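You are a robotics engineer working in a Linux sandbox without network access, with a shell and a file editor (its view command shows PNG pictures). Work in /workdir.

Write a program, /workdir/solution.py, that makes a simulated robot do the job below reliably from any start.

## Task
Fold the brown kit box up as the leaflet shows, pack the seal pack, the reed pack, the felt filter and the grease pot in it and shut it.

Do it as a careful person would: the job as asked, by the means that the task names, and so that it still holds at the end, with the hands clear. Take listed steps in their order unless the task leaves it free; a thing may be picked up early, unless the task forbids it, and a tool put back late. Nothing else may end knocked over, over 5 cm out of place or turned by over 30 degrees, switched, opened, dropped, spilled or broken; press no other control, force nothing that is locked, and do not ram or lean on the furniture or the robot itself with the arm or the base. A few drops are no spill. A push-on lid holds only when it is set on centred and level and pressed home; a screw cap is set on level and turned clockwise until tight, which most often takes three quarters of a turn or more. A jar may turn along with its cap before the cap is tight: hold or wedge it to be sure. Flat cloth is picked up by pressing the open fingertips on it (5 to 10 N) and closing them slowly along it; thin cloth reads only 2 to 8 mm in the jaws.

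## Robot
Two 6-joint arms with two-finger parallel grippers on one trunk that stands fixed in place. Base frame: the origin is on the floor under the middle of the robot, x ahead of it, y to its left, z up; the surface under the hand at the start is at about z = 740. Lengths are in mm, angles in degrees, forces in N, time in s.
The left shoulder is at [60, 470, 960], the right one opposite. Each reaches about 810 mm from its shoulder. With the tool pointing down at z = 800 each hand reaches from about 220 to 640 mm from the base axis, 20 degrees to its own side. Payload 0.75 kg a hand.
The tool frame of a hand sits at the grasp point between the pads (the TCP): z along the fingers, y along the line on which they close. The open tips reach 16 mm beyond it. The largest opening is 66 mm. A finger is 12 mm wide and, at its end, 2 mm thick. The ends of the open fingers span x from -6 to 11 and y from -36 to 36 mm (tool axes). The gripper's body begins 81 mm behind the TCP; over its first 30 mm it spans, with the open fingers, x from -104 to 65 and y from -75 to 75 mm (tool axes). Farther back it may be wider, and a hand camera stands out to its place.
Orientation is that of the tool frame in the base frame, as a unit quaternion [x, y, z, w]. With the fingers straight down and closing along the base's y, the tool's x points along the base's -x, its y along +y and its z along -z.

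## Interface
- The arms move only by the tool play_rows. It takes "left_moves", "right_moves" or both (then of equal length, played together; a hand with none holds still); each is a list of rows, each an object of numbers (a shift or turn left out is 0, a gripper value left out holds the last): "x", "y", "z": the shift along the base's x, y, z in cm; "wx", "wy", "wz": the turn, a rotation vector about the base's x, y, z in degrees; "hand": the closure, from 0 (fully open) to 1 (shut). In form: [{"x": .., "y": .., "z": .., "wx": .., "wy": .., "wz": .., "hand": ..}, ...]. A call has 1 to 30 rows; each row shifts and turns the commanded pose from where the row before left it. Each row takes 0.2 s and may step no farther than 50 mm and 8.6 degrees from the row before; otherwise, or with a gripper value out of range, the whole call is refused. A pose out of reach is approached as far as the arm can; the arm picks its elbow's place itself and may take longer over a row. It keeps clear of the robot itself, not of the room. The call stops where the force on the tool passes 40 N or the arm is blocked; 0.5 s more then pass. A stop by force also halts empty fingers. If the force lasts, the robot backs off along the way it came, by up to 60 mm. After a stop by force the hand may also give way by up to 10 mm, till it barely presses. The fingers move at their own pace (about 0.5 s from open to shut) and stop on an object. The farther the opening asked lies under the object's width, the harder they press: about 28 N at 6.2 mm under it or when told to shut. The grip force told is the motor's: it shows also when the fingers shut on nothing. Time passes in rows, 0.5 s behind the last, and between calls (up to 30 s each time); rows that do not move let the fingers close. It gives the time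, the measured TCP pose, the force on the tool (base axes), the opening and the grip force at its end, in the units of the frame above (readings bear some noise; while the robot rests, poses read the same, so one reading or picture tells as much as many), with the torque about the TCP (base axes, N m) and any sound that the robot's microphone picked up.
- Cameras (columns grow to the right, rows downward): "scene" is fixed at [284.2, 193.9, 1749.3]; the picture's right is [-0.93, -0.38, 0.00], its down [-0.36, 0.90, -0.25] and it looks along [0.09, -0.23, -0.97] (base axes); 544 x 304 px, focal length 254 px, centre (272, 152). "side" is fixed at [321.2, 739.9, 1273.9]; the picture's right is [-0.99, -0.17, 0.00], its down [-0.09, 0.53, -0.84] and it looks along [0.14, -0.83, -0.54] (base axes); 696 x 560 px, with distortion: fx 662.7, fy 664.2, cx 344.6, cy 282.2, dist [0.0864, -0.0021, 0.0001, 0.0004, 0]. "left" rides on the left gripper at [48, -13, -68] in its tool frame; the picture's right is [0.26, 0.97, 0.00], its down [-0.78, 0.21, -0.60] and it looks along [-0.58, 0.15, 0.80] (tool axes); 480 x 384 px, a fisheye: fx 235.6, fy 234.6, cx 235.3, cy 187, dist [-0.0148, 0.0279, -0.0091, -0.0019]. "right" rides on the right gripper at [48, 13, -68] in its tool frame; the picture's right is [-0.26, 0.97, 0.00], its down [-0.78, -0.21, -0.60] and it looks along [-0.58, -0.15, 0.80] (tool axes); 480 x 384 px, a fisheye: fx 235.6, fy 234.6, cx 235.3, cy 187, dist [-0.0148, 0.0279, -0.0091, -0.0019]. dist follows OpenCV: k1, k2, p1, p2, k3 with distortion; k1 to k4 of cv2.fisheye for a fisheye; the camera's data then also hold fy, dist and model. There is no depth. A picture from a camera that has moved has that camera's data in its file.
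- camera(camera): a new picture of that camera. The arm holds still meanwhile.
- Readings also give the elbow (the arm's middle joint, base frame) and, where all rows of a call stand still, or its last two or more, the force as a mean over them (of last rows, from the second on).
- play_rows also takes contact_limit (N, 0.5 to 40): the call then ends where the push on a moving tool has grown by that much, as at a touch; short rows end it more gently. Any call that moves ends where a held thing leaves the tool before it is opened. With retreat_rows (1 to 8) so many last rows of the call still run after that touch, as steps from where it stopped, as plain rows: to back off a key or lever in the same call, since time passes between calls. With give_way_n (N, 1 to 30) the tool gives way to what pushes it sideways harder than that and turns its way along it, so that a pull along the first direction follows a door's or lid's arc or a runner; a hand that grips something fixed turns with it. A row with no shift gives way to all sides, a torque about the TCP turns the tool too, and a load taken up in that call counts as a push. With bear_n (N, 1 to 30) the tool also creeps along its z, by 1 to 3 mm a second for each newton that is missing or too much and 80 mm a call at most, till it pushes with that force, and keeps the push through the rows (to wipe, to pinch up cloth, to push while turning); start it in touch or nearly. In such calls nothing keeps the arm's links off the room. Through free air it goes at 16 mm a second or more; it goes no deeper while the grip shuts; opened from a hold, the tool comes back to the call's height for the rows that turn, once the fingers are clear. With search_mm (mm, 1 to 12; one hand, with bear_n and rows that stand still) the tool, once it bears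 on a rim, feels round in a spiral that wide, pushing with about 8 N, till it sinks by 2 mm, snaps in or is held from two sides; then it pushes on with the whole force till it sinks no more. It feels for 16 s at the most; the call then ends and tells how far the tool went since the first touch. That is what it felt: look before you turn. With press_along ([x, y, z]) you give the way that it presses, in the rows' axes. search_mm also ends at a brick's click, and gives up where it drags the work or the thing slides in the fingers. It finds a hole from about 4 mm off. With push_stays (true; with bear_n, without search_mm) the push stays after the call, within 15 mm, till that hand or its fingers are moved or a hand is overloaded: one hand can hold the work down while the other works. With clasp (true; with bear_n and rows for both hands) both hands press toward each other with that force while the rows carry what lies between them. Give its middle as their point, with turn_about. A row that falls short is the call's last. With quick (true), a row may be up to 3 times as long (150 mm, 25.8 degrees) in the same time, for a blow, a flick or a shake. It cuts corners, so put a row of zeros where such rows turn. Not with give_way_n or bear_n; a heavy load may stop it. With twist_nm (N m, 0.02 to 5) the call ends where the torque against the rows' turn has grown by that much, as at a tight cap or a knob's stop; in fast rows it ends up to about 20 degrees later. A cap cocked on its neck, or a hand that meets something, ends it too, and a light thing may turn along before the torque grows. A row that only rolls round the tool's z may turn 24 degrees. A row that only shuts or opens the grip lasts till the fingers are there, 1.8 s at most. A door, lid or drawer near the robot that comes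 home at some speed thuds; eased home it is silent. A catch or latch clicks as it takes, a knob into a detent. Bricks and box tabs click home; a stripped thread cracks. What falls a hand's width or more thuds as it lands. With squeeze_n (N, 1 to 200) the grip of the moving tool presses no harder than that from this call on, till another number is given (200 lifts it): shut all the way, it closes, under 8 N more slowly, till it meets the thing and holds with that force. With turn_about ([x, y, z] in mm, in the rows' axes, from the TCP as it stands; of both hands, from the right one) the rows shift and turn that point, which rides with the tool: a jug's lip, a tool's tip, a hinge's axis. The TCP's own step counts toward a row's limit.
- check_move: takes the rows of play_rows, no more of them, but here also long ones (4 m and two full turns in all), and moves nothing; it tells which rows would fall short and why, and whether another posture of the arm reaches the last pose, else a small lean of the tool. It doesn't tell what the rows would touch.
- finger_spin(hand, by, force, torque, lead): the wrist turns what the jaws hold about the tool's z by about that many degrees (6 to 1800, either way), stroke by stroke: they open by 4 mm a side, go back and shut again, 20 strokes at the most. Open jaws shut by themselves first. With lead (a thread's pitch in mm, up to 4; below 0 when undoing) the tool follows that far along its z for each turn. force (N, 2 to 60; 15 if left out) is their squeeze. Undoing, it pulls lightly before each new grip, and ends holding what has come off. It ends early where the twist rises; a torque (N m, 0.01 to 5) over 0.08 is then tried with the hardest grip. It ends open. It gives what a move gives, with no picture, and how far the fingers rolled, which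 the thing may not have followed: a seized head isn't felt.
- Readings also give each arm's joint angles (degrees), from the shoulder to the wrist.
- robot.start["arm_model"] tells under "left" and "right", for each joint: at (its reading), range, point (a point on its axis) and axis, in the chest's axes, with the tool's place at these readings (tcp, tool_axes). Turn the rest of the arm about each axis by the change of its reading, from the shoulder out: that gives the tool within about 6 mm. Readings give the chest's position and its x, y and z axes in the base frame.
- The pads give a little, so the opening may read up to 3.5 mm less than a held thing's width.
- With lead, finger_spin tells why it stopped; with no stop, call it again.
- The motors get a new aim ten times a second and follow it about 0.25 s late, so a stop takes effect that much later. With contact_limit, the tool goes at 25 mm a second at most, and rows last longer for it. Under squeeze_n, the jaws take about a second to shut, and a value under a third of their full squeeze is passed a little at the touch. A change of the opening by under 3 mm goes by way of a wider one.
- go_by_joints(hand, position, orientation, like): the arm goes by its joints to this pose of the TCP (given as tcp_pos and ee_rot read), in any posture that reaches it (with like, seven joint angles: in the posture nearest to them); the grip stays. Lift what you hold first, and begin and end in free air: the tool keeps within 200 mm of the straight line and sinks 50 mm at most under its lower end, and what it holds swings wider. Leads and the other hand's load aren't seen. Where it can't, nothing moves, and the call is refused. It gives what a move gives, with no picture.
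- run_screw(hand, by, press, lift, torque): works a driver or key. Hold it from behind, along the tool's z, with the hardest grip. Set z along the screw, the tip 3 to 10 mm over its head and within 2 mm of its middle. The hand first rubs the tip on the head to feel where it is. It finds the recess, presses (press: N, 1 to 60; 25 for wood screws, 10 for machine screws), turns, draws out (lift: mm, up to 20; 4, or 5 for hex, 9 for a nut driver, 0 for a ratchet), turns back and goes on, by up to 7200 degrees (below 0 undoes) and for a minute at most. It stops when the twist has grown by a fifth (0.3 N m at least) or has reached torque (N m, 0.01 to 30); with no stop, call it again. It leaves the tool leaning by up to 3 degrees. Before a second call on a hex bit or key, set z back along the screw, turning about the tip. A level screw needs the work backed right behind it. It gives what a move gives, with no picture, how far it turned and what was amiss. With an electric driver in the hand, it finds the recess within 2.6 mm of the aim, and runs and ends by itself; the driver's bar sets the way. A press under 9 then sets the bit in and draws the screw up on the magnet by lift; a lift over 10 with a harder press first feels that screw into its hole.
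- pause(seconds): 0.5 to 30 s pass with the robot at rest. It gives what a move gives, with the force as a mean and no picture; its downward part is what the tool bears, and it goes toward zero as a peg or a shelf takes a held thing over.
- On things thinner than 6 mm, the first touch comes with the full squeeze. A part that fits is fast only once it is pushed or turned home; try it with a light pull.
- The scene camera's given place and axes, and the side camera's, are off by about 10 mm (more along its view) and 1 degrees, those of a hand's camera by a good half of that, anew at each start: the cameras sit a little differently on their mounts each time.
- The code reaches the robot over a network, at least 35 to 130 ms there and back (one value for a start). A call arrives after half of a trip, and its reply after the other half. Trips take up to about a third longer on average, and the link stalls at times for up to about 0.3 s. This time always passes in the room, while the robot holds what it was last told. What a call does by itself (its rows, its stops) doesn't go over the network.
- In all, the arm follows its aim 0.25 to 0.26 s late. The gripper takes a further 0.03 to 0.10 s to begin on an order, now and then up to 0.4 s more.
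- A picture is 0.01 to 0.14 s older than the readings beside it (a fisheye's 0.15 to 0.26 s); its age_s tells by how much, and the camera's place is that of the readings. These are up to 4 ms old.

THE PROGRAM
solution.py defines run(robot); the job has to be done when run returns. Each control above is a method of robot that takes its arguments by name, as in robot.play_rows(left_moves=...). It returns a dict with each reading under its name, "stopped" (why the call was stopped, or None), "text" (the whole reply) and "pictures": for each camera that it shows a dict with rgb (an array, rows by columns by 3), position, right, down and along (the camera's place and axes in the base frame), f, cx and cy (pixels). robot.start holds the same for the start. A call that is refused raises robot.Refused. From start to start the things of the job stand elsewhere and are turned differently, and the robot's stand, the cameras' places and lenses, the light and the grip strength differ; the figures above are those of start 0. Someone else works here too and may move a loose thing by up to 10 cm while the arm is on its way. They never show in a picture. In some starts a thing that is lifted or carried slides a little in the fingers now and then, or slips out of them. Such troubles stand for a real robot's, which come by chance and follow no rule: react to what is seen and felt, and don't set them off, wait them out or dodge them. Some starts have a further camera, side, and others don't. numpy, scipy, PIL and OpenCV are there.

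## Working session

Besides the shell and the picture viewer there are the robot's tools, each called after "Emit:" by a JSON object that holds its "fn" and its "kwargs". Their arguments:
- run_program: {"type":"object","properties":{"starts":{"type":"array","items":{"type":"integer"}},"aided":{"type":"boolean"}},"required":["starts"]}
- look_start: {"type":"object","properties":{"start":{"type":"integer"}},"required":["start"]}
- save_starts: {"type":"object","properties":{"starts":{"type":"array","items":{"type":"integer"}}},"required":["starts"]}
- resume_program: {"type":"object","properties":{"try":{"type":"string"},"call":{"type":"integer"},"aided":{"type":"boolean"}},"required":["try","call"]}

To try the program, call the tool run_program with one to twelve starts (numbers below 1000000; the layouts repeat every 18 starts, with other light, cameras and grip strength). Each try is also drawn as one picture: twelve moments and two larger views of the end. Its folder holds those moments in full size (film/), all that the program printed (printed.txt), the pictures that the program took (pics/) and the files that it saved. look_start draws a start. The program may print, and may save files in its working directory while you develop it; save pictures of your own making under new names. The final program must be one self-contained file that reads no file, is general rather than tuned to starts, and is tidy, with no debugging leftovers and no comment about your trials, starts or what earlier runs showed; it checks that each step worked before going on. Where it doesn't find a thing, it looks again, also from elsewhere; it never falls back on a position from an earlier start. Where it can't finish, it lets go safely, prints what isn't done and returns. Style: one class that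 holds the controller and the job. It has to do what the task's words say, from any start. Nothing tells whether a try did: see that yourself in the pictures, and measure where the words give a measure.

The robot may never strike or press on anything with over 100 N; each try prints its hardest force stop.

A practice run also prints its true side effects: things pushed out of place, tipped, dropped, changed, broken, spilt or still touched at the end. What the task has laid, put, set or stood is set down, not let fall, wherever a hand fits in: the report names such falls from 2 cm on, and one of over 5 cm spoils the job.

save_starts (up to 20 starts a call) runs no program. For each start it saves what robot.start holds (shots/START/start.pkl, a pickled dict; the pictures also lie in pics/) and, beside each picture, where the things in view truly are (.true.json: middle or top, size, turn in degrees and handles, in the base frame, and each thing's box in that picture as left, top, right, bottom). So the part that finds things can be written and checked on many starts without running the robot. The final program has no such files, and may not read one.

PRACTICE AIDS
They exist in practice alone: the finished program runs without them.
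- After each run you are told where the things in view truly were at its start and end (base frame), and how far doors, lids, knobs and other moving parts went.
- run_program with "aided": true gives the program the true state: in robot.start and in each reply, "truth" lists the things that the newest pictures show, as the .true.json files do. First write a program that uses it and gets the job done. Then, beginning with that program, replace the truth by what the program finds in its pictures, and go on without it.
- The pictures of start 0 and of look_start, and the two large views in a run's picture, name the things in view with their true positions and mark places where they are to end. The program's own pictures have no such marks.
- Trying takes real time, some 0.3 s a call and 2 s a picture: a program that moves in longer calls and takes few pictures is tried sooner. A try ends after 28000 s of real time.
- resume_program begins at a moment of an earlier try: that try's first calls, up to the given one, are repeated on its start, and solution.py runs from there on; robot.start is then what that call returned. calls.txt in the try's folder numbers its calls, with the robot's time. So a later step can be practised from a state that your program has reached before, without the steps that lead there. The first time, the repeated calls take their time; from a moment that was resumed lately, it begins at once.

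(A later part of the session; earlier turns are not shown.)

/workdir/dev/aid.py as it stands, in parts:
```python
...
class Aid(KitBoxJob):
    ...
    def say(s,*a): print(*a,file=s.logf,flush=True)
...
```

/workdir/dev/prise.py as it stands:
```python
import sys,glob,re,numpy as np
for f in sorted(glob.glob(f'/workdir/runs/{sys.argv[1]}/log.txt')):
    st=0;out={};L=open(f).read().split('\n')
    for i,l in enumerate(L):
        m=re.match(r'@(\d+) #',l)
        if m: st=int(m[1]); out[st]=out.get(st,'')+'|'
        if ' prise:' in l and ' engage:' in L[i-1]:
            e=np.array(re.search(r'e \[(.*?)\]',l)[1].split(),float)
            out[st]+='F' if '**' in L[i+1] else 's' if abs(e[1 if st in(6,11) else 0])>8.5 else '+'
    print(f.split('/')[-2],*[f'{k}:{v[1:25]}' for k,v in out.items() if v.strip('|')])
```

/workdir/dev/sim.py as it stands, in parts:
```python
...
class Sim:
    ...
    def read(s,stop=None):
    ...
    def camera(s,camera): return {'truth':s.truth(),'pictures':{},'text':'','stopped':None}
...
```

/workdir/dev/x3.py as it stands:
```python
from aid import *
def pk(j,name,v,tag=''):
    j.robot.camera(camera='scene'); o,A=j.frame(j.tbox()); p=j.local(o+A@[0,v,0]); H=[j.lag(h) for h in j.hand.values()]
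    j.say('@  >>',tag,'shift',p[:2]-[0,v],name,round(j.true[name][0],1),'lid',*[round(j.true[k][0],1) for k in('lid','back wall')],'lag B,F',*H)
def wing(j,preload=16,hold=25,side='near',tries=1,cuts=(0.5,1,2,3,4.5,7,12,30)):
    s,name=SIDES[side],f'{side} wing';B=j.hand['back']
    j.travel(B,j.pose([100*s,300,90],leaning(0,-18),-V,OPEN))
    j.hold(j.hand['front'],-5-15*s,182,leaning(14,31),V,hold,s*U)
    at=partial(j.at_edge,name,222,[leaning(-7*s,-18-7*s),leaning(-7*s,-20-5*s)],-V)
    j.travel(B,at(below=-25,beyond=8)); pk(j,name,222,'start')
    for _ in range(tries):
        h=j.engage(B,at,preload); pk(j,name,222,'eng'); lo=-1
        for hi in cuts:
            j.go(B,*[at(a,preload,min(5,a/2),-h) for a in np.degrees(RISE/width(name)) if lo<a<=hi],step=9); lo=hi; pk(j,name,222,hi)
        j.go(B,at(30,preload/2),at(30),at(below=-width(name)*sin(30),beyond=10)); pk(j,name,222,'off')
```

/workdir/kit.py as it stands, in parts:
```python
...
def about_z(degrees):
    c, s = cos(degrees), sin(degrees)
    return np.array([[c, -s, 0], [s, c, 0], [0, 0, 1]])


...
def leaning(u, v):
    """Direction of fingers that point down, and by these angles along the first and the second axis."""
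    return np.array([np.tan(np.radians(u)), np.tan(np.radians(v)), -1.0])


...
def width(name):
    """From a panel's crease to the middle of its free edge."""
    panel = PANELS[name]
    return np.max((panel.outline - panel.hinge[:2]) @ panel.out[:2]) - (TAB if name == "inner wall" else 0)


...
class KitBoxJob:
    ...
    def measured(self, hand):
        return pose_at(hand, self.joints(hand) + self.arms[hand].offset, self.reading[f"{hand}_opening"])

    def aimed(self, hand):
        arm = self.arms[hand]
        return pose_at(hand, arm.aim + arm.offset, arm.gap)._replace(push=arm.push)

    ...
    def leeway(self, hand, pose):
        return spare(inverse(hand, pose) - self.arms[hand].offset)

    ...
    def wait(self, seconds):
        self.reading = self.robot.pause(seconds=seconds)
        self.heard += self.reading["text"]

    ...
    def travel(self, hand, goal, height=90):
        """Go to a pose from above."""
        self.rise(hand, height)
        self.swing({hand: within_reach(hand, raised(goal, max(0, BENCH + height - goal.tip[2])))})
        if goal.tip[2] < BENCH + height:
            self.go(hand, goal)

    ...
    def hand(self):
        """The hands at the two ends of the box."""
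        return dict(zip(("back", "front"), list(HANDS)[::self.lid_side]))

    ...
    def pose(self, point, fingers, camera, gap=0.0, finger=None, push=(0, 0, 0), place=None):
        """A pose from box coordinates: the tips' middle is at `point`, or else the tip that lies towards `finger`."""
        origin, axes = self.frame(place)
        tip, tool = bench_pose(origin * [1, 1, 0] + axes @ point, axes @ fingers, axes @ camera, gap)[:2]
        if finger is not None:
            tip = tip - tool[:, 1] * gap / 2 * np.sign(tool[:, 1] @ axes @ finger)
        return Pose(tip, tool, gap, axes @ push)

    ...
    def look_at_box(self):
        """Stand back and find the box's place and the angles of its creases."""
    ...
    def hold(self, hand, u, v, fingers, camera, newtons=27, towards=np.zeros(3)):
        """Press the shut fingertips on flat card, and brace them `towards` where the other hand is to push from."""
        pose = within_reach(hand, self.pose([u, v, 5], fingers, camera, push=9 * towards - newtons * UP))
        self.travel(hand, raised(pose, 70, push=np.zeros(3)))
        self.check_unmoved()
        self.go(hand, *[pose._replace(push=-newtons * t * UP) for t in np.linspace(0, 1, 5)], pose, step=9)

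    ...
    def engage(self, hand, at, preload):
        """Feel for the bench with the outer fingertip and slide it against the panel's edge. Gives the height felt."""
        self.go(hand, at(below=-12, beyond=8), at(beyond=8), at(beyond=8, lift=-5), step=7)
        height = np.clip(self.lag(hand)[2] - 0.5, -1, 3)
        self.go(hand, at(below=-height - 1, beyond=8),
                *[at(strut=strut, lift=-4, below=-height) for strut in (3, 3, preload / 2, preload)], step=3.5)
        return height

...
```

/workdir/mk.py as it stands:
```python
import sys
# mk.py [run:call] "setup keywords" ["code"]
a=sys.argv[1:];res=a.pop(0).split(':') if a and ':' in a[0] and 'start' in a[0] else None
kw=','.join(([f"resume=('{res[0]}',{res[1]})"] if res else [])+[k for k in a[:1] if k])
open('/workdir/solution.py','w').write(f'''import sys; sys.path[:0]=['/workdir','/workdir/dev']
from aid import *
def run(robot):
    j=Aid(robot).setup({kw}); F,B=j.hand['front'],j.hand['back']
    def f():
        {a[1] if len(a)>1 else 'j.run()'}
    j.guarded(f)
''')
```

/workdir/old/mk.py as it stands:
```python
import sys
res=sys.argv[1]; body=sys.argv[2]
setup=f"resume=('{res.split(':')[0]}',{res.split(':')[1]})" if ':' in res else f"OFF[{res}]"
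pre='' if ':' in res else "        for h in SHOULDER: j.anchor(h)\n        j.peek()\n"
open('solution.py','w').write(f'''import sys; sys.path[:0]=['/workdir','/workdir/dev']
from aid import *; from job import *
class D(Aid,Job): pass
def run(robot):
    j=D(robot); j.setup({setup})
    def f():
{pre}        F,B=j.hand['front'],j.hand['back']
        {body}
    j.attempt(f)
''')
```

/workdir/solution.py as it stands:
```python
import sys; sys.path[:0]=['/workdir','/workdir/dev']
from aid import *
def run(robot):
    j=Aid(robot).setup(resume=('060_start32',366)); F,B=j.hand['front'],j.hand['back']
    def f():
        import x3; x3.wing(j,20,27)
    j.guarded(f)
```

```bash
cd /workdir; ./R '>>|CRASH|\*\*|hold|engage| B \[-[89]'
```

```text
#372 hold:812 F [9 184 6] e [-1 1.8 1.1] f [16 10 24] g0.0
@ >> start shift [-5.8 -0.5] near wing 0.2 lid 0.1 -0.1 lag B,F [-0.8 0.4 2.1] [-1.7 1.4 -0 ]
#376 engage:867 B [-109 223 6] e [-1.4 0.8 0.8] f [1 1 11] g65.5
#377 engage:869 B [-98 222 6] e [1.3 0.4 1.1] f [-21 7 6] g66.1
@ >> eng shift [-5.8 -0.5] near wing 0.0 lid 0.1 -0.1 lag B,F [1.3 0.4 1.1] [-1.3 1.7 0.9]
#379 - B [-98 222 6] e [1.7 0.1 0.7] f [-21 8 5] g66.1
@ >> 0.5 shift [-5.8 -0.5] near wing 0.0 lid 0.1 -0.1 lag B,F [1.7 0.1 0.7] [-1.6 1.3 0.2]
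#381 - B [-98 222 6] e [1.1 -0.4 0.3] f [-17 4 -2] g66.1
@ >> 1 shift [-5.8 -0.5] near wing 0.1 lid 0.1 -0.1 lag B,F [1.1 -0.4 0.3] [-1.6 1.3 0.2]
#383 - B [-98 222 6] e [1.4 0.3 -0.4] f [-17 2 -4] g66.1
@ >> 2 shift [-5.8 -0.5] near wing 0.3 lid 0.1 -0.1 lag B,F [1.4 0.3 -0.4] [-1.6 1.3 0.2]
#385 - B [-98 222 8] e [1 -0 -0.1] f [-15 -1 -9] g66.1
@ >> 3 shift [-5.8 -0.5] near wing 1.7 lid 0.1 -0.1 lag B,F [1 -0 -0.1] [-1.5 1.6 0.5]
#387 - B [-98 222 8] e [0.9 -0.1 -1.2] f [-17 2 -8] g66.1
@ >> 4.5 shift [-5.8 -0.5] near wing 2.1 lid 0.1 -0.1 lag B,F [0.9 -0.1 -1.2] [-1.5 1.6 0.5]
#389 - B [-98 222 10] e [1.2 0.2 -0.4] f [-15 0 -10] g66.1
@ >> 7 shift [-5.8 -0.5] near wing 5.4 lid 0.1 -0.1 lag B,F [1.2 0.2 -0.4] [-1.5 1.6 0.5]
#391 - B [-98 221 14] e [1.1 -0.5 -0.7] f [-16 3 -9] g66.1
@ >> 12 shift [-5.8 -0.5] near wing 9.6 lid 0.1 -0.1 lag B,F [1.1 -0.5 -0.7] [-1.8 1.2 -0.2]
@ >> 30 shift [-5.8 -0.5] near wing 0.1 lid 0.1 -0.1 lag B,F [16 2.3 5.1] [-1.6 1.5 1 ]
@ >> off shift [-5.8 -0.5] near wing 0.1 lid 0.1 -0.1 lag B,F [-0.1 1.7 0.4] [-1.6 1.5 1 ]
```

```bash
cd /workdir; python3 mk.py 060_start32:366 "" "import x3; x3.wing(j,20,27,cuts=(12,14,16,18,21,24,27,30))"; grep -n -i "frictionloss\|stiff\|rest" dev/sim.py | cut -c1-260 | head -12
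```

```text
35:        j=f'<joint name="{n}" axis="{ax[0]} {ax[1]} 0" range="-90 176" damping="{L*3e-5}" armature="{L*1e-6}" frictionloss="{L*2e-5}" solreflimit=".004 1"/>' if par else '<joint name="box" type="free" armature=".0005"/>'
43:        J=lambda i,a:f'<joint name="{h}{i}" axis="{a}" armature="{KP[i]*.0015}" damping="{KP[i]*.07}" frictionloss="{FR[i]}" solimpfriction=".999 .9999 .001" solreffriction=".004 1"/>'
68:        s.rest=np.zeros(len(NAMES));s.mx=s.rest+8.5;s.cmd={};s.hits={};s.film=[];s.sound=''
89:            s.rest=np.clip(s.rest,a-y,a+np.minimum(y,30));s.rest+=np.maximum(np.minimum(.6*a,a-8.5)-s.rest,0)*.02/6
90:            s.m.jnt_stiffness[s.hj]=s.My*(.88+np.minimum(s.mx,90)/180)/np.radians(y);s.m.qpos_spring[s.hq]=np.radians(s.rest)
134:        s.advance(s.d.ctrl.copy(),.3);a=s.angles();s.rest+=np.maximum(np.minimum(.6*a,a-8.5)-s.rest,0)*(1-np.exp(-seconds/6));s.d.time+=seconds-.6;s.advance(s.d.ctrl.copy(),.3);return s.read()
```

Emit:
{"fn": "resume_program", "kwargs": {"try": "060_start32", "call": 366, "aided": true}}

```text
start 32: the program ran to its end; ended at 882 s after 30 calls; force stops 0; side effects: kit box lid is still touched; picture: runs/067_start32/film.png
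truly, at the start (base frame, mm): brown kit box middle [461.0, -44.0, 741.0], turned 0.0 degrees; seal pack middle [652.0, 192.0, 750.0], turned 137.0 degrees; brown kit box inside top [461.0, -42.0, 743.0], turned 0.0 degrees; reed pack middle [372.0, 323.0, 749.0], turned -170.0 degrees; felt filter middle [490.0, -421.0, 750.0], turned -141.0 degrees; grease pot middle [292.0, -277.0, 750.0], turned -31.0 degrees; brown kit box left back ear middle [343.0, 64.0, 741.0], turned to 0.0 degrees (shut 90.0, open 0.0); brown kit box left lid wing middle [353.0, 171.0, 741.0], turned to 0.0 degrees (shut 90.0, open 0.0); brown kit box left front ear middle [343.0, -151.0, 741.0], turned to -0.0 degrees (shut 90.0, open 0.0); brown kit box wall top middle [462.0, -182.0, 741.0], turned to -0.0 degrees (shut 90.0, open 0.0); brown kit box inner wall middle [462.0, -211.0, 741.0], turned to -0.0 degrees (shut 90.0, open 0.0); brown kit box front wall middle [461.0, -152.0, 741.0], turned to -0.0 degrees (shut 90.0, open 0.0); brown kit box back wall middle [461.0, 65.0, 741.0], turned to -0.0 degrees (shut 90.0, open 0.0); brown kit box lid middle [461.0, 168.0, 741.0], turned to 0.0 degrees (shut 90.0, open 0.0); brown kit box left side middle [343.0, -44.0, 741.0], turned to 0.0 degrees (shut 90.0, open 0.0); brown kit box lid flap middle [460.0, 266.0, 741.0], turned to 0.0 degrees (shut 90.0, open 0.0)
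truly, at the end (base frame, mm): brown kit box middle [424.0, -61.0, 742.0], turned 2.0 degrees; seal pack middle [580.0, 354.0, 750.0], turned 137.0 degrees; brown kit box inside top [424.0, -59.0, 743.0], turned 2.0 degrees; reed pack middle [325.0, 371.0, 749.0], turned -170.0 degrees; felt filter middle [490.0, -421.0, 750.0], turned -141.0 degrees; grease pot middle [327.0, -337.0, 750.0], turned -30.0 degrees; brown kit box lid middle [418.0, 150.0, 741.0], turned to 0.1 degrees (shut 90.0, open 0.0); brown kit box left lid wing middle [310.0, 150.0, 744.0], turned to 5.9 degrees (shut 90.0, open 0.0); brown kit box back wall middle [421.0, 47.0, 741.0], turned to -0.1 degrees (shut 90.0, open 0.0); brown kit box right lid wing middle [504.0, 156.0, 762.0], turned to 92.8 degrees (shut 90.0, open 0.0); brown kit box right back ear middle [483.0, 22.0, 767.0], turned to 84.9 degrees (shut 90.0, open 0.0); brown kit box left back ear middle [359.0, 17.0, 769.0], turned to 87.6 degrees (shut 90.0, open 0.0); brown kit box lid flap middle [415.0, 249.0, 741.0], turned to 0.1 degrees (shut 90.0, open 0.0); brown kit box right side middle [515.0, -58.0, 768.0], turned to 91.4 degrees (shut 90.0, open 0.0); brown kit box left side middle [332.0, -64.0, 768.0], turned to 89.0 degrees (shut 90.0, open 0.0); brown kit box inner wall middle [427.0, -135.0, 769.0], turned to 94.2 degrees (shut 90.0, open 0.0)
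truly, parts that move: brown kit box left back ear turns from 90 (shut) to 0 (open) degrees: 0 at the start, 0 to 87.6 on the way, 87.6 at the end; brown kit box left lid wing turns from 90 (shut) to 0 (open) degrees: 0 at the start, 0 to 23.7 on the way, 5.9 at the end; brown kit box left front ear turns from 90 (shut) to 0 (open) degrees: -0 at the start, -0 to 89.6 on the way, 89.6 at the end; brown kit box wall top turns from 90 (shut) to 0 (open) degrees: -0 at the start, -0 to 85 on the way, 85 at the end; brown kit box inner wall turns from 90 (shut) to 0 (open) degrees: -0 at the start, -0 to 94.2 on the way, 94.2 at the end; brown kit box front wall turns from 90 (shut) to 0 (open) degrees: -0 at the start, -0 to 89.5 on the way, 89.5 at the end; brown kit box back wall turns from 90 (shut) to 0 (open) degrees: -0 at the start, -0.1 to -0 on the way, -0.1 at the end; brown kit box lid turns from 90 (shut) to 0 (open) degrees: 0 at the start, 0 to 0.1 on the way, 0.1 at the end
```

```bash
cd /workdir; ./R '>>|CRASH|\*\*| B \[-[89]' | sed 's/shift.*near/near/; s/lid.*//'
```

```text
@ >> start near wing 0.2 
#377 engage:869 B [-98 223 6] e [0.8 0.5 1.1] f [-23 10 8] g66.1
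@ >> eng near wing -0.0 
#379 - B [-97 222 13] e [1.6 0.4 -0.5] f [-16 2 -9] g66.1
@ >> 12 near wing 9.8 
#381 - B [-97 222 14] e [1.3 0.4 -1.2] f [-15 -1 -10] g66.1
@ >> 14 near wing 11.0 
#383 - B [-97 222 15] e [0.8 0.4 -2.1] f [-16 1 -9] g66.1
@ >> 16 near wing 12.6 
#385 - B [-97 223 16] e [0.8 0.6 -2.3] f [-17 1 -9] g66.1
@ >> 18 near wing 13.1 
#387 - B [-96 223 18] e [0.7 0.6 -2.7] f [-16 1 -9] g66.1
@ >> 21 near wing 16.7 
#389 - B [-95 223 21] e [0.9 0.5 -1.9] f [-15 1 -8] g66.1
@ >> 24 near wing 19.6 
#391 - B [-95 222 23] e [0.5 0.4 -1.7] f [-16 3 -7] g66.1
@ >> 27 near wing 22.0 
#393 - B [-94 222 24] e [0.5 0.3 -2.8] f [-16 0 -6] g66.1
@ >> 30 near wing 23.7 
@ >> off near wing 5.9 
```

```bash
cd /workdir; cat >> dev/x3.py <<'E'
def ang(j,name): j.robot.camera(camera='scene'); return j.true[name][0]
def trial(j,B,name,at,preload,top=12,n=4,every=1,dt=2):
    j.go(B,at(below=-12,beyond=10));h=j.engage(B,at,preload); e0=j.lag(B); A=[a for a in np.degrees(RISE/width(name)) if a<=top][::-every][::-1]
    j.go(B,*[at(a,preload,min(5,a/2),-h) for a in A],step=9); out=[]
    for i in range(n):
        a=ang(j,name); out.append(f'{a:.0f}({width(name)*(sin(A[-1])-sin(a))+j.lag(B)[2]-e0[2]:.1f})' if a>4 else 'X')
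        if a<=4: break
        if i<n-1: j.wait(dt)
    j.go(B,at(top,preload/2),at(top),at(below=-width(name)*sin(top),beyond=10)); return ' '.join(out)
def wings(j,variants,side='near',**k):
    s,name=SIDES[side],f'{side} wing';B=j.hand['back']
    j.travel(B,j.pose([100*s,300,90],leaning(0,-18),-V,OPEN))
    j.hold(j.hand['front'],-5-15*s,182,leaning(14,31),V,27,s*U)
    for i,(pre,lean,skew,every) in enumerate(variants):
        R=about_z(skew*s);at=partial(j.at_edge,name,222,[R@leaning(-lean*s,-18-7*s)],R@-V)
        if i==0: j.travel(B,at(below=-25,beyond=8))
        j.say('@  >>',pre,lean,skew,every,':',trial(j,B,name,at,pre,every=every,**k),'| %.1f'%ang(j,name))
E
python3 mk.py 060_start32:366 "" "import x3; x3.wings(j,[(p,l,s,1) for p in (16,21) for l in (7,0,14) for s in (0,6,-4)]+[(16,7,0,2),(21,7,0,2),(21,7,6,2),(21,7,6,4),(11,7,6,1),(11,7,0,1)])"
```

```text
(no output)
```

Emit:
{"fn": "resume_program", "kwargs": {"try": "060_start32", "call": 366, "aided": true}}

```text
start 32: the program ran to its end; ended at 1121 s after 180 calls; force stops 0; side effects: kit box lid is still touched; picture: runs/068_start32/film.png
truly, at the start (base frame, mm): brown kit box middle [461.0, -44.0, 741.0], turned 0.0 degrees; seal pack middle [652.0, 192.0, 750.0], turned 137.0 degrees; brown kit box inside top [461.0, -42.0, 743.0], turned 0.0 degrees; reed pack middle [372.0, 323.0, 749.0], turned -170.0 degrees; felt filter middle [490.0, -421.0, 750.0], turned -141.0 degrees; grease pot middle [292.0, -277.0, 750.0], turned -31.0 degrees; brown kit box left back ear middle [343.0, 64.0, 741.0], turned to 0.0 degrees (shut 90.0, open 0.0); brown kit box left lid wing middle [353.0, 171.0, 741.0], turned to 0.0 degrees (shut 90.0, open 0.0); brown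 kit box left front ear middle [343.0, -151.0, 741.0], turned to -0.0 degrees (shut 90.0, open 0.0); brown kit box wall top middle [462.0, -182.0, 741.0], turned to -0.0 degrees (shut 90.0, open 0.0); brown kit box inner wall middle [462.0, -211.0, 741.0], turned to -0.0 degrees (shut 90.0, open 0.0); brown kit box front wall middle [461.0, -152.0, 741.0], turned to -0.0 degrees (shut 90.0, open 0.0); brown kit box back wall middle [461.0, 65.0, 741.0], turned to -0.0 degrees (shut 90.0, open 0.0); brown kit box lid middle [461.0, 168.0, 741.0], turned to 0.0 degrees (shut 90.0, open 0.0); brown kit box left side middle [343.0, -44.0, 741.0], turned to 0.0 degrees (shut 90.0, open 0.0); brown kit box lid flap middle [460.0, 266.0, 741.0], turned to 0.0 degrees (shut 90.0, open 0.0)
truly, at the end (base frame, mm): brown kit box middle [421.0, -61.0, 742.0], turned 1.0 degrees; seal pack middle [580.0, 354.0, 750.0], turned 137.0 degrees; brown kit box inside top [421.0, -59.0, 743.0], turned 1.0 degrees; reed pack middle [325.0, 371.0, 749.0], turned -170.0 degrees; felt filter middle [490.0, -421.0, 750.0], turned -141.0 degrees; grease pot middle [327.0, -337.0, 750.0], turned -30.0 degrees; brown kit box left lid wing middle [310.0, 151.0, 742.0], turned to 1.5 degrees (shut 90.0, open 0.0); brown kit box lid middle [417.0, 150.0, 741.0], turned to 0.1 degrees (shut 90.0, open 0.0); brown kit box back wall middle [419.0, 47.0, 741.0], turned to -0.1 degrees (shut 90.0, open 0.0); brown kit box right lid wing middle [503.0, 155.0, 762.0], turned to 92.6 degrees (shut 90.0, open 0.0); brown kit box right back ear middle [482.0, 21.0, 767.0], turned to 84.7 degrees (shut 90.0, open 0.0); brown kit box left back ear middle [357.0, 17.0, 769.0], turned to 87.4 degrees (shut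 90.0, open 0.0); brown kit box lid flap middle [416.0, 249.0, 741.0], turned to 0.1 degrees (shut 90.0, open 0.0); brown kit box right side middle [512.0, -59.0, 768.0], turned to 91.3 degrees (shut 90.0, open 0.0); brown kit box left side middle [329.0, -63.0, 768.0], turned to 88.9 degrees (shut 90.0, open 0.0); brown kit box inner wall middle [423.0, -136.0, 769.0], turned to 94.5 degrees (shut 90.0, open 0.0)
truly, parts that move: brown kit box left back ear turns from 90 (shut) to 0 (open) degrees: 0 at the start, 0 to 87.6 on the way, 87.4 at the end; brown kit box left lid wing turns from 90 (shut) to 0 (open) degrees: 0 at the start, 0 to 11.2 on the way, 1.5 at the end; brown kit box left front ear turns from 90 (shut) to 0 (open) degrees: -0 at the start, -0 to 89.6 on the way, 89.6 at the end; brown kit box wall top turns from 90 (shut) to 0 (open) degrees: -0 at the start, -0 to 85 on the way, 85 at the end; brown kit box inner wall turns from 90 (shut) to 0 (open) degrees: -0 at the start, -0 to 94.5 on the way, 94.5 at the end; brown kit box front wall turns from 90 (shut) to 0 (open) degrees: -0 at the start, -0 to 89.5 on the way, 89.5 at the end; brown kit box back wall turns from 90 (shut) to 0 (open) degrees: -0 at the start, -0.1 to -0 on the way, -0.1 at the end; brown kit box lid turns from 90 (shut) to 0 (open) degrees: 0 at the start, 0 to 0.1 on the way, 0.1 at the end
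```

```bash
cd /workdir; ./R '>>|CRASH|\*\*' 
```

```text
@ >> 16 7 0 1 : X | 1.4
@ >> 16 7 6 1 : X | 0.5
@ >> 16 7 -4 1 : X | 0.8
@ >> 16 0 0 1 : X | 0.8
@ >> 16 0 6 1 : X | 0.8
@ >> 16 0 -4 1 : X | 0.9
@ >> 16 14 0 1 : 10(0.4) X | 0.2
@ >> 16 14 6 1 : X | 0.2
@ >> 16 14 -4 1 : X | 1.4
@ >> 21 7 0 1 : X | 1.2
@ >> 21 7 6 1 : X | 1.0
@ >> 21 7 -4 1 : X | 1.5
@ >> 21 0 0 1 : X | 1.4
@ >> 21 0 6 1 : X | 1.4
@ >> 21 0 -4 1 : X | 1.3
@ >> 21 14 0 1 : 11(0.0) X | 0.1
@ >> 21 14 6 1 : X | 0.1
@ >> 21 14 -4 1 : X | 1.0
@ >> 16 7 0 2 : X | 1.5
@ >> 21 7 0 2 : X | 0.3
@ >> 21 7 6 2 : X | 1.4
@ >> 21 7 6 4 : X | 1.2
@ >> 11 7 6 1 : X | 0.3
@ >> 11 7 0 1 : X | 1.5
```

```bash
cd /workdir; python3 - <<'E'
s=open('dev/x3.py').read()
s=s.replace("for i,(pre,lean,skew,every) in","for i,(pre,lean,skew,every,lv) in").replace("R@leaning(-lean*s,-18-7*s)","R@leaning(-lean*s,-lv)").replace("skew,every,':'","skew,every,lv,':'")
s=s.replace("        if i==0: j.travel(B,at(below=-25,beyond=8))\n        j.say","        if j.leeway(B,at())<-8: j.say('@  >> skip',lean,lv); continue\n        if j.aimed(B).tip[2]>BENCH+60: j.travel(B,at(below=-25,beyond=8))\n        j.say")
open('dev/x3.py','w').write(s)
E
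python3 mk.py 060_start32:366 "" "import x3; x3.wings(j,[(18,l,s,1,v) for v in (3,11,22) for l in (7,14,20) for s in (-2,0,2)],n=3,dt=1)"
```

```text
(no output)
```

Emit:
{"fn": "resume_program", "kwargs": {"try": "060_start32", "call": 366, "aided": true}}

```text
start 32: the program ran to its end; ended at 936 s after 58 calls; force stops 0; side effects: kit box lid is still touched; picture: runs/069_start32/film.png
truly, at the start (base frame, mm): brown kit box middle [461.0, -44.0, 741.0], turned 0.0 degrees; seal pack middle [652.0, 192.0, 750.0], turned 137.0 degrees; brown kit box inside top [461.0, -42.0, 743.0], turned 0.0 degrees; reed pack middle [372.0, 323.0, 749.0], turned -170.0 degrees; felt filter middle [490.0, -421.0, 750.0], turned -141.0 degrees; grease pot middle [292.0, -277.0, 750.0], turned -31.0 degrees; brown kit box left back ear middle [343.0, 64.0, 741.0], turned to 0.0 degrees (shut 90.0, open 0.0); brown kit box left lid wing middle [353.0, 171.0, 741.0], turned to 0.0 degrees (shut 90.0, open 0.0); brown kit box left front ear middle [343.0, -151.0, 741.0], turned to -0.0 degrees (shut 90.0, open 0.0); brown kit box wall top middle [462.0, -182.0, 741.0], turned to -0.0 degrees (shut 90.0, open 0.0); brown kit box inner wall middle [462.0, -211.0, 741.0], turned to -0.0 degrees (shut 90.0, open 0.0); brown kit box front wall middle [461.0, -152.0, 741.0], turned to -0.0 degrees (shut 90.0, open 0.0); brown kit box back wall middle [461.0, 65.0, 741.0], turned to -0.0 degrees (shut 90.0, open 0.0); brown kit box lid middle [461.0, 168.0, 741.0], turned to 0.0 degrees (shut 90.0, open 0.0); brown kit box left side middle [343.0, -44.0, 741.0], turned to 0.0 degrees (shut 90.0, open 0.0); brown kit box lid flap middle [460.0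, 266.0, 741.0], turned to 0.0 degrees (shut 90.0, open 0.0)
truly, at the end (base frame, mm): brown kit box middle [424.0, -61.0, 742.0], turned 2.0 degrees; seal pack middle [580.0, 354.0, 750.0], turned 137.0 degrees; brown kit box inside top [424.0, -59.0, 743.0], turned 2.0 degrees; reed pack middle [325.0, 371.0, 749.0], turned -170.0 degrees; felt filter middle [490.0, -421.0, 750.0], turned -141.0 degrees; grease pot middle [327.0, -337.0, 750.0], turned -30.0 degrees; brown kit box left lid wing middle [310.0, 150.0, 742.0], turned to 0.2 degrees (shut 90.0, open 0.0); brown kit box lid middle [417.0, 150.0, 741.0], turned to 0.1 degrees (shut 90.0, open 0.0); brown kit box back wall middle [420.0, 47.0, 741.0], turned to -0.1 degrees (shut 90.0, open 0.0); brown kit box right lid wing middle [503.0, 156.0, 762.0], turned to 92.7 degrees (shut 90.0, open 0.0); brown kit box right back ear middle [483.0, 22.0, 767.0], turned to 84.8 degrees (shut 90.0, open 0.0); brown kit box left back ear middle [359.0, 17.0, 769.0], turned to 87.5 degrees (shut 90.0, open 0.0); brown kit box lid flap middle [414.0, 249.0, 741.0], turned to 0.1 degrees (shut 90.0, open 0.0); brown kit box right side middle [514.0, -58.0, 768.0], turned to 91.4 degrees (shut 90.0, open 0.0); brown kit box left side middle [332.0, -64.0, 768.0], turned to 88.9 degrees (shut 90.0, open 0.0); brown kit box inner wall middle [426.0, -136.0, 769.0], turned to 94.3 degrees (shut 90.0, open 0.0)
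truly, parts that move: brown kit box left back ear turns from 90 (shut) to 0 (open) degrees: 0 at the start, 0 to 87.6 on the way, 87.5 at the end; brown kit box left lid wing turns from 90 (shut) to 0 (open) degrees: 0 at the start, 0 to 12.4 on the way, 0.2 at the end; brown kit box left front ear turns from 90 (shut) to 0 (open) degrees: -0 at the start, -0 to 89.6 on the way, 89.6 at the end; brown kit box wall top turns from 90 (shut) to 0 (open) degrees: -0 at the start, -0 to 85 on the way, 85 at the end; brown kit box inner wall turns from 90 (shut) to 0 (open) degrees: -0 at the start, -0 to 94.3 on the way, 94.3 at the end; brown kit box front wall turns from 90 (shut) to 0 (open) degrees: -0 at the start, -0 to 89.5 on the way, 89.5 at the end; brown kit box back wall turns from 90 (shut) to 0 (open) degrees: -0 at the start, -0.1 to -0 on the way, -0.1 at the end; brown kit box lid turns from 90 (shut) to 0 (open) degrees: 0 at the start, 0 to 0.1 on the way, 0.1 at the end
```

```bash
cd /workdir; ./R '>>|CRASH|\*\*' 
```

```text
@ >> 18 7 -2 1 3 : 11(1.4) 12(1.2) 12(1.4) | 0.1
@ >> 18 7 0 1 3 : X | 0.1
@ >> 18 7 2 1 3 : X | 0.1
@ >> 18 14 -2 1 3 : X | 0.1
@ >> 18 14 0 1 3 : X | 0.1
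@ >> 18 14 2 1 3 : 11(0.1) 11(-0.3) 12(-0.0) | 0.2
@ CRASH s
 j.say('@ >>',pre,lean,skew,every,lv,':',trial(j,B,name,at,pre,every=every,**k),'| %.1f'%ang(j,name))
 self.move({hand: poses}, **options)
 self.play(tracks, **options)
 try: super().play(tracks,**o)
```

```bash
cd /workdir; ls runs/060_start32/; grep -n "My" dev/sim.py | cut -c1-250; for r in 04 05; do python3 dev/prise.py "${r}*" | grep ':' | cut -c1-100; done | tail -40
```

```text
calls.txt
data.pkl
film
film.png
log.txt
pics
printed.txt
snaps.pkl
solution.py
1:"""My own rough stand-in for the robot and the box (development only)."""
67:        s.hq=np.array([m.joint(n).qposadr[0] for n in NAMES]);s.hj=np.array([m.joint(n).id for n in NAMES]);s.My=np.array([PAN[n][4] for n in NAMES])*my/1000
90:            s.m.jnt_stiffness[s.hj]=s.My*(.88+np.minimum(s.mx,90)/180)/np.radians(y);s.m.qpos_spring[s.hq]=np.radians(s.rest)
051_start12 2:+ 3:+ 6:+ 9:+ 10:s+ 11:sss+
051_start3 2:||+|+ 3:+ 6:+ 9:+ 10:|+ 11:s+
051_start9 2:|+ 3:+ 6:+ 9:+ 10:+ 11:sss+
052_start19 2:+ 3:s+ 6:ss+ 9:+ 10:+ 11:+
052_start20 2:+ 3:+ 6:s+|ssss|ssss|ssss|ssss|s
052_start21 2:+ 3:+ 6:+ 9:+ 10:+ 11:+
052_start23 2:|+ 3:+ 6:ssss|+|+|ssss|ss++|+|sss
052_start24 2:+ 3:+ 6:+|+sss|ssss|ssss|ssss||s
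052_start26 2:+ 3:+ 6:s+ 9:+ 10:+ 11:+
052_start28 2:+ 3:+ 6:+ 9:+ 10:+ 11:+
052_start29 2:+ 3:+ 6:+|ssss|ssss|ssss|ssss|ss
052_start32 2:+ 3:+ 6:+|+|s+|+|+|+|+
052_start35 2:+ 3:+ 6:+|+ 9:+ 10:s+ 11:+
059_start29 6:s+Traceback (most recent call last):
  File "/workdir/dev/prise.py", line 9, in <module>
    out[st]+='F' if '**' in L[i+1] else 's' if abs(e[1 if st in(6,11) else 0])>8.5 else '+'
    ~~~^^^^
KeyError: 0
```

```bash
cd /workdir; python3 - <<'E'
import cv2,numpy as np
a=cv2.imread('start0/pics/000_left.png');print(a.shape)
b=cv2.resize(a[130:260,70:400],None,fx=3,fy=3,interpolation=cv2.INTER_CUBIC);cv2.imwrite('tmp/a.png',b)
E
```

```text
(384, 480, 3)
```

View /workdir/tmp/a.png

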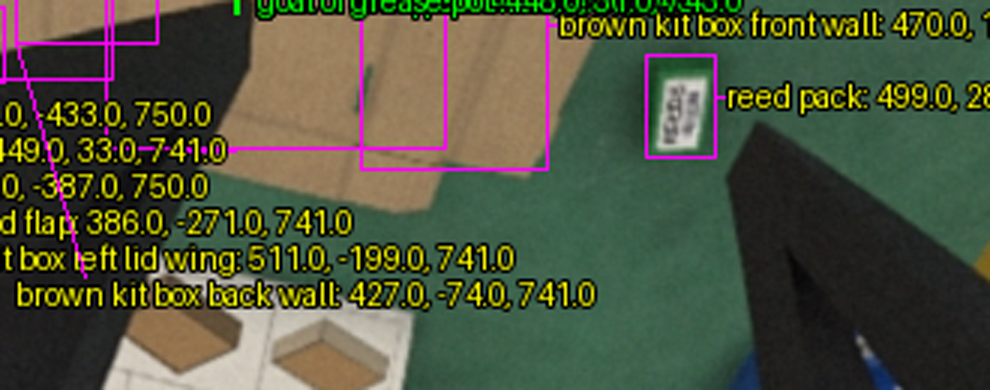

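```bash
cd /workdir; cat >> dev/x3.py <<'E'
def trial2(j,B,name,at,pre=18,down=4,deep=0,lift=5,every=1,top=12,cut=6,early=0,**_):
    j.go(B,at(below=-12,beyond=10))
    j.go(B,at(below=-12,beyond=8),at(beyond=8),at(beyond=8,lift=-5),step=7)
    h=np.clip(j.lag(B)[2]-.5,-1,3);z0=j.measured(B).tip[2]
    j.go(B,at(below=-h-1,beyond=8),*[at(strut=s,lift=-down,below=deep-h) for s in(3,3,pre/2,pre)],step=3.5)
    z1=j.measured(B).tip[2];A=[a for a in np.degrees(RISE/width(name)) if a<=top][::-every][::-1];lo=-1;out=f'{z1-z0:+.1f}'
    for hi in (cut,top) if cut else (top,):
        j.go(B,*[at(a,pre,min(lift,a*lift/10),-h) for a in A if lo<a<=hi],step=9);lo=hi;a=ang(j,name)
        if a<2.2: out+='e' if hi==cut else 'X';break
    else: out+=f'OK{j.measured(B).tip[2]-z1-width(name)*sin(a):.1f}'
    j.go(B,at(hi,pre/2),at(hi),at(below=-width(name)*sin(hi),beyond=10)); return out
def wings2(j,variants,N=4,side='near'):
    s,name=SIDES[side],f'{side} wing';B=j.hand['back']
    j.travel(B,j.pose([100*s,300,90],leaning(0,-18),-V,OPEN))
    j.hold(j.hand['front'],-5-15*s,182,leaning(14,31),V,27,s*U*.7)
    for k in variants:
        R=about_z(k.get('skew',0)*s);at=partial(j.at_edge,name,222,[R@leaning(-k.get('lean',7)*s,-k.get('lv',18+7*s))],R@-V)
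        if j.leeway(B,at(beyond=10))<0: j.say('@  >> skip',k); continue
        if j.aimed(B).tip[2]>BENCH+60: j.travel(B,at(below=-25,beyond=8))
        try: j.say('@  >>',*[f'{a}={b}' for a,b in k.items()],':',*[trial2(j,B,name,at,**k) for _ in range(N)])
        except Setback as e: j.say('@  >>',k,e); return
E
python3 mk.py 060_start32:366 "" "import x3; D=dict; x3.wings2(j,[D(),D(down=9,deep=2),D(lift=0),D(lv=25),D(pre=26),D(pre=12),D(every=30,cut=0),D(lean=14),D(lean=14,lv=25),D(lv=0),D(lv=-10)])"
```

```text
(no output)
```

Emit:
{"fn": "resume_program", "kwargs": {"try": "060_start32", "call": 366, "aided": true}}

```text
start 32: the program ran to its end; ended at 1199 s after 250 calls; force stops 0; side effects: kit box lid is still touched; picture: runs/070_start32/film.png
truly, at the start (base frame, mm): brown kit box middle [461.0, -44.0, 741.0], turned 0.0 degrees; seal pack middle [652.0, 192.0, 750.0], turned 137.0 degrees; brown kit box inside top [461.0, -42.0, 743.0], turned 0.0 degrees; reed pack middle [372.0, 323.0, 749.0], turned -170.0 degrees; felt filter middle [490.0, -421.0, 750.0], turned -141.0 degrees; grease pot middle [292.0, -277.0, 750.0], turned -31.0 degrees; brown kit box left back ear middle [343.0, 64.0, 741.0], turned to 0.0 degrees (shut 90.0, open 0.0); brown kit box left lid wing middle [353.0, 171.0, 741.0], turned to 0.0 degrees (shut 90.0, open 0.0); brown kit box left front ear middle [343.0, -151.0, 741.0], turned to -0.0 degrees (shut 90.0, open 0.0); brown kit box wall top middle [462.0, -182.0, 741.0], turned to -0.0 degrees (shut 90.0, open 0.0); brown kit box inner wall middle [462.0, -211.0, 741.0], turned to -0.0 degrees (shut 90.0, open 0.0); brown kit box front wall middle [461.0, -152.0, 741.0], turned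 to -0.0 degrees (shut 90.0, open 0.0); brown kit box back wall middle [461.0, 65.0, 741.0], turned to -0.0 degrees (shut 90.0, open 0.0); brown kit box lid middle [461.0, 168.0, 741.0], turned to 0.0 degrees (shut 90.0, open 0.0); brown kit box left side middle [343.0, -44.0, 741.0], turned to 0.0 degrees (shut 90.0, open 0.0); brown kit box lid flap middle [460.0, 266.0, 741.0], turned to 0.0 degrees (shut 90.0, open 0.0)
truly, at the end (base frame, mm): brown kit box middle [423.0, -63.0, 742.0], turned 0.0 degrees; seal pack middle [580.0, 354.0, 750.0], turned 137.0 degrees; brown kit box inside top [423.0, -61.0, 743.0], turned 0.0 degrees; reed pack middle [325.0, 371.0, 749.0], turned -170.0 degrees; felt filter middle [490.0, -421.0, 750.0], turned -141.0 degrees; grease pot middle [327.0, -337.0, 750.0], turned -30.0 degrees; brown kit box left lid wing middle [314.0, 152.0, 742.0], turned to 0.8 degrees (shut 90.0, open 0.0); brown kit box lid middle [422.0, 149.0, 741.0], turned to 0.1 degrees (shut 90.0, open 0.0); brown kit box back wall middle [422.0, 46.0, 741.0], turned to -0.1 degrees (shut 90.0, open 0.0); brown kit box right lid wing middle [508.0, 152.0, 762.0], turned to 92.5 degrees (shut 90.0, open 0.0); brown kit box right back ear middle [484.0, 19.0, 767.0], turned to 84.6 degrees (shut 90.0, open 0.0); brown kit box left back ear middle [360.0, 17.0, 769.0], turned to 87.3 degrees (shut 90.0, open 0.0); brown kit box lid flap middle [422.0, 247.0, 741.0], turned to 0.1 degrees (shut 90.0, open 0.0); brown kit box right side middle [514.0, -62.0, 768.0], turned to 91.2 degrees (shut 90.0, open 0.0); brown kit box left side middle [331.0, -63.0, 768.0], turned to 88.9 degrees (shut 90.0, open 0.0); brown kit box inner wall middle [423.0, -137.0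, 769.0], turned to 94.5 degrees (shut 90.0, open 0.0)
truly, parts that move: brown kit box left back ear turns from 90 (shut) to 0 (open) degrees: 0 at the start, 0 to 87.6 on the way, 87.3 at the end; brown kit box left lid wing turns from 90 (shut) to 0 (open) degrees: 0 at the start, 0 to 11.4 on the way, 0.8 at the end; brown kit box left front ear turns from 90 (shut) to 0 (open) degrees: -0 at the start, -0 to 89.6 on the way, 89.6 at the end; brown kit box wall top turns from 90 (shut) to 0 (open) degrees: -0 at the start, -0 to 85 on the way, 85 at the end; brown kit box inner wall turns from 90 (shut) to 0 (open) degrees: -0 at the start, -0 to 94.5 on the way, 94.5 at the end; brown kit box front wall turns from 90 (shut) to 0 (open) degrees: -0 at the start, -0 to 89.5 on the way, 89.5 at the end; brown kit box back wall turns from 90 (shut) to 0 (open) degrees: -0 at the start, -0.1 to -0 on the way, -0.1 at the end; brown kit box lid turns from 90 (shut) to 0 (open) degrees: 0 at the start, 0 to 0.1 on the way, 0.1 at the end
```

```bash
cd /workdir; ./R '>>|CRASH|\*\*' 
```

```text
@ >> : +4.2e +0.0X -0.8e +0.1OK-0.8
@ >> down=9 deep=2 : -0.0OK0.1 -0.2OK-0.5 +0.4OK-0.8 +0.0OK-0.2
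@ >> lift=0 : +0.1e +0.9OK-1.7 -0.1OK0.0 +0.1OK-0.2
@ >> skip {'lv': 25}
@ >> pre=26 : +0.1OK-0.5 -0.5OK-0.4 -0.1OK0.5 +0.8OK-0.0
@ >> pre=12 : +0.8X +0.7X -0.2OK0.2 +1.1OK-0.2
@ >> every=30 cut=0 : +0.3OK-0.8 +0.4OK-1.2 +0.7OK-1.0 -0.1OK0.0
@ >> skip {'lean': 14}
@ >> skip {'lean': 14, 'lv': 25}
@ >> lv=0 : -0.0OK-0.5 +0.2OK-0.5 +0.2OK-0.2 +0.4OK-0.3
@ >> lv=-10 : +0.6OK-0.8 +1.2OK-0.8 +1.1OK-0.9 +0.1OK-1.3
```

```bash
cd /workdir; cat >> dev/x3.py <<'E'
def mix(j,which,variants,N=6):
    B,F=j.hand['back'],j.hand['front']
    if which=='flap':
        name='flap';j.travel(B,j.pose([0,330,90],leaning(0,-20),-V,OPEN));j.hold(F,5,192,leaning(14,33),V,27,V*.8)
        mk=lambda k:partial(j.at_edge,'flap',0,[leaning(k.get('lv',0),-k.get('lean',9))],-U)
    else:
        s,name=-1,'near wing';j.travel(B,j.pose([100*s,300,90],leaning(0,-18),-V,OPEN));j.hold(F,-5-15*s,182,leaning(14,31),V,27,s*U*.8)
        mk=lambda k:partial(j.at_edge,name,222,[leaning(-k.get('lean',7)*s,-k.get('lv',18+7*s))],-V)
    j.travel(B,mk({})(below=-25,beyond=8));out=[[] for _ in variants]
    try:
        for _ in range(N):
            for k,o in zip(variants,out): o.append(trial2(j,B,name,mk(k),**k))
    finally:
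        for k,o in zip(variants,out): j.say('@  >>',name,*[f'{a}={b}' for a,b in k.items()],':',*[x.split('OK')[0] for x in o])
    j.look_at_box()
E
python3 mk.py 060_start32:366 "" "import x3; D=lambda **k:dict(cut=0,**k); W=[D(pre=16),D(down=9,deep=2),D(down=9,deep=2,pre=22),D(down=9,deep=2,every=8),D(pre=22)]; x3.mix(j,'wing',W); x3.mix(j,'flap',W)"
```

```text
(no output)
```

Emit:
{"fn": "resume_program", "kwargs": {"try": "060_start32", "call": 366, "aided": true}}

```text
start 32: the program ran to its end; ended at 1038 s after 113 calls; force stops 1, the hardest at 40 N; side effects: kit box lid is still touched; picture: runs/071_start32/film.png
truly, at the start (base frame, mm): brown kit box middle [461.0, -44.0, 741.0], turned 0.0 degrees; seal pack middle [652.0, 192.0, 750.0], turned 137.0 degrees; brown kit box inside top [461.0, -42.0, 743.0], turned 0.0 degrees; reed pack middle [372.0, 323.0, 749.0], turned -170.0 degrees; felt filter middle [490.0, -421.0, 750.0], turned -141.0 degrees; grease pot middle [292.0, -277.0, 750.0], turned -31.0 degrees; brown kit box left back ear middle [343.0, 64.0, 741.0], turned to 0.0 degrees (shut 90.0, open 0.0); brown kit box left lid wing middle [353.0, 171.0, 741.0], turned to 0.0 degrees (shut 90.0, open 0.0); brown kit box left front ear middle [343.0, -151.0, 741.0], turned to -0.0 degrees (shut 90.0, open 0.0); brown kit box wall top middle [462.0, -182.0, 741.0], turned to -0.0 degrees (shut 90.0, open 0.0); brown kit box inner wall middle [462.0, -211.0, 741.0], turned to -0.0 degrees (shut 90.0, open 0.0); brown kit box front wall middle [461.0, -152.0, 741.0], turned to -0.0 degrees (shut 90.0, open 0.0); brown kit box back wall middle [461.0, 65.0, 741.0], turned to -0.0 degrees (shut 90.0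, open 0.0); brown kit box lid middle [461.0, 168.0, 741.0], turned to 0.0 degrees (shut 90.0, open 0.0); brown kit box left side middle [343.0, -44.0, 741.0], turned to 0.0 degrees (shut 90.0, open 0.0); brown kit box lid flap middle [460.0, 266.0, 741.0], turned to 0.0 degrees (shut 90.0, open 0.0)
truly, at the end (base frame, mm): brown kit box middle [424.0, -61.0, 742.0], turned 1.0 degrees; seal pack middle [580.0, 354.0, 750.0], turned 137.0 degrees; brown kit box inside top [424.0, -59.0, 743.0], turned 1.0 degrees; reed pack middle [325.0, 371.0, 749.0], turned -170.0 degrees; felt filter middle [490.0, -421.0, 750.0], turned -141.0 degrees; grease pot middle [327.0, -337.0, 750.0], turned -30.0 degrees; brown kit box left lid wing middle [312.0, 151.0, 742.0], turned to 0.6 degrees (shut 90.0, open 0.0); brown kit box lid middle [419.0, 150.0, 741.0], turned to 0.1 degrees (shut 90.0, open 0.0); brown kit box back wall middle [421.0, 47.0, 742.0], turned to -0.1 degrees (shut 90.0, open 0.0); brown kit box right lid wing middle [505.0, 155.0, 762.0], turned to 92.6 degrees (shut 90.0, open 0.0); brown kit box right back ear middle [484.0, 21.0, 767.0], turned to 84.8 degrees (shut 90.0, open 0.0); brown kit box left back ear middle [359.0, 17.0, 769.0], turned to 87.5 degrees (shut 90.0, open 0.0); brown kit box lid flap middle [417.0, 249.0, 742.0], turned to 0.1 degrees (shut 90.0, open 0.0); brown kit box right side middle [515.0, -59.0, 768.0], turned to 91.3 degrees (shut 90.0, open 0.0); brown kit box left side middle [332.0, -63.0, 768.0], turned to 88.9 degrees (shut 90.0, open 0.0); brown kit box inner wall middle [425.0, -136.0, 769.0], turned to 94.4 degrees (shut 90.0, open 0.0)
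truly, parts that move: brown kit box left back ear turns from 90 (shut) to 0 (open) degrees: 0 at the start, 0 to 87.6 on the way, 87.5 at the end; brown kit box left lid wing turns from 90 (shut) to 0 (open) degrees: 0 at the start, 0 to 10.9 on the way, 0.6 at the end; brown kit box left front ear turns from 90 (shut) to 0 (open) degrees: -0 at the start, -0 to 89.6 on the way, 89.6 at the end; brown kit box wall top turns from 90 (shut) to 0 (open) degrees: -0 at the start, -0 to 85 on the way, 85 at the end; brown kit box inner wall turns from 90 (shut) to 0 (open) degrees: -0 at the start, -0 to 94.4 on the way, 94.4 at the end; brown kit box front wall turns from 90 (shut) to 0 (open) degrees: -0 at the start, -0 to 89.5 on the way, 89.5 at the end; brown kit box back wall turns from 90 (shut) to 0 (open) degrees: -0 at the start, -0.1 to -0 on the way, -0.1 at the end; brown kit box lid turns from 90 (shut) to 0 (open) degrees: 0 at the start, 0 to 0.1 on the way, 0.1 at the end
```

```bash
cd /workdir; ./R '>>|CRASH|\*\*|box' 
```

```text
 ** ['FORCE left row 7
@ >> near wing cut=0 pre=16 : +0.1X -0.6 -0.4 +0.1
@ >> near wing cut=0 down=9 deep=2 : -0.0 +0.3 +0.3 +0.2
@ >> near wing cut=0 down=9 deep=2 pre=22 : +0.1 -0.1 -0.1
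@ >> near wing cut=0 down=9 deep=2 every=8 : +0.0 +0.6 +0.2
@ >> near wing cut=0 pre=22 : +0.2 +0.2 -0.0
@ CRASH File "/workdir/dev/x3.py", line 38, in trial2
 self.move({hand: poses}, **options)
 self.play(tracks, **options)
 try: super().play(tracks,**o)
```

```bash
cd /workdir; ./R '^#.* B \[-(9|10)[0-9] 22. [4-8]\]' | awk '{print $0}' | grep -o 'f \[.*\]' | sed -n '2~2p' | tr '\n' ' '; python3 - <<'E'
s=open('dev/x3.py').read()
s=s.replace("*[at(strut=s,lift=-down,below=deep-h) for s in(3,3,pre/2,pre)],step=3.5)","*[at(strut=s,lift=-down,below=deep-h) for s in(3,3,pre/2)],at(strut=pre,lift=-(early or down),below=deep-h),step=3.5)")
s=s.replace("""        for _ in range(N):
            for k,o in zip(variants,out): o.append(trial2(j,B,name,mk(k),**k))""","""        for r in range(N):
            off=(0,-3,2)[r%3]
            for k,o in zip(variants,out):
                at=mk(k);p=at(below=-40,beyond=8);j.go(B,p._replace(axes=about_z((8,-8)[r%2])@p.axes))
                o.append(trial2(j,B,name,lambda *a,beyond=0,**kk:at(*a,beyond=beyond+off,**kk),**k))""")
open('dev/x3.py','w').write(s)
E
python3 mk.py 060_start32:366 "" "import x3; D=lambda **k:dict(cut=0,**k); W=[D(pre=16),D(down=9,deep=2,early=2),D(down=11,early=4),D(every=8)]; x3.mix(j,'wing',W); x3.mix(j,'flap',W)"
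```

```text
(no output)
```

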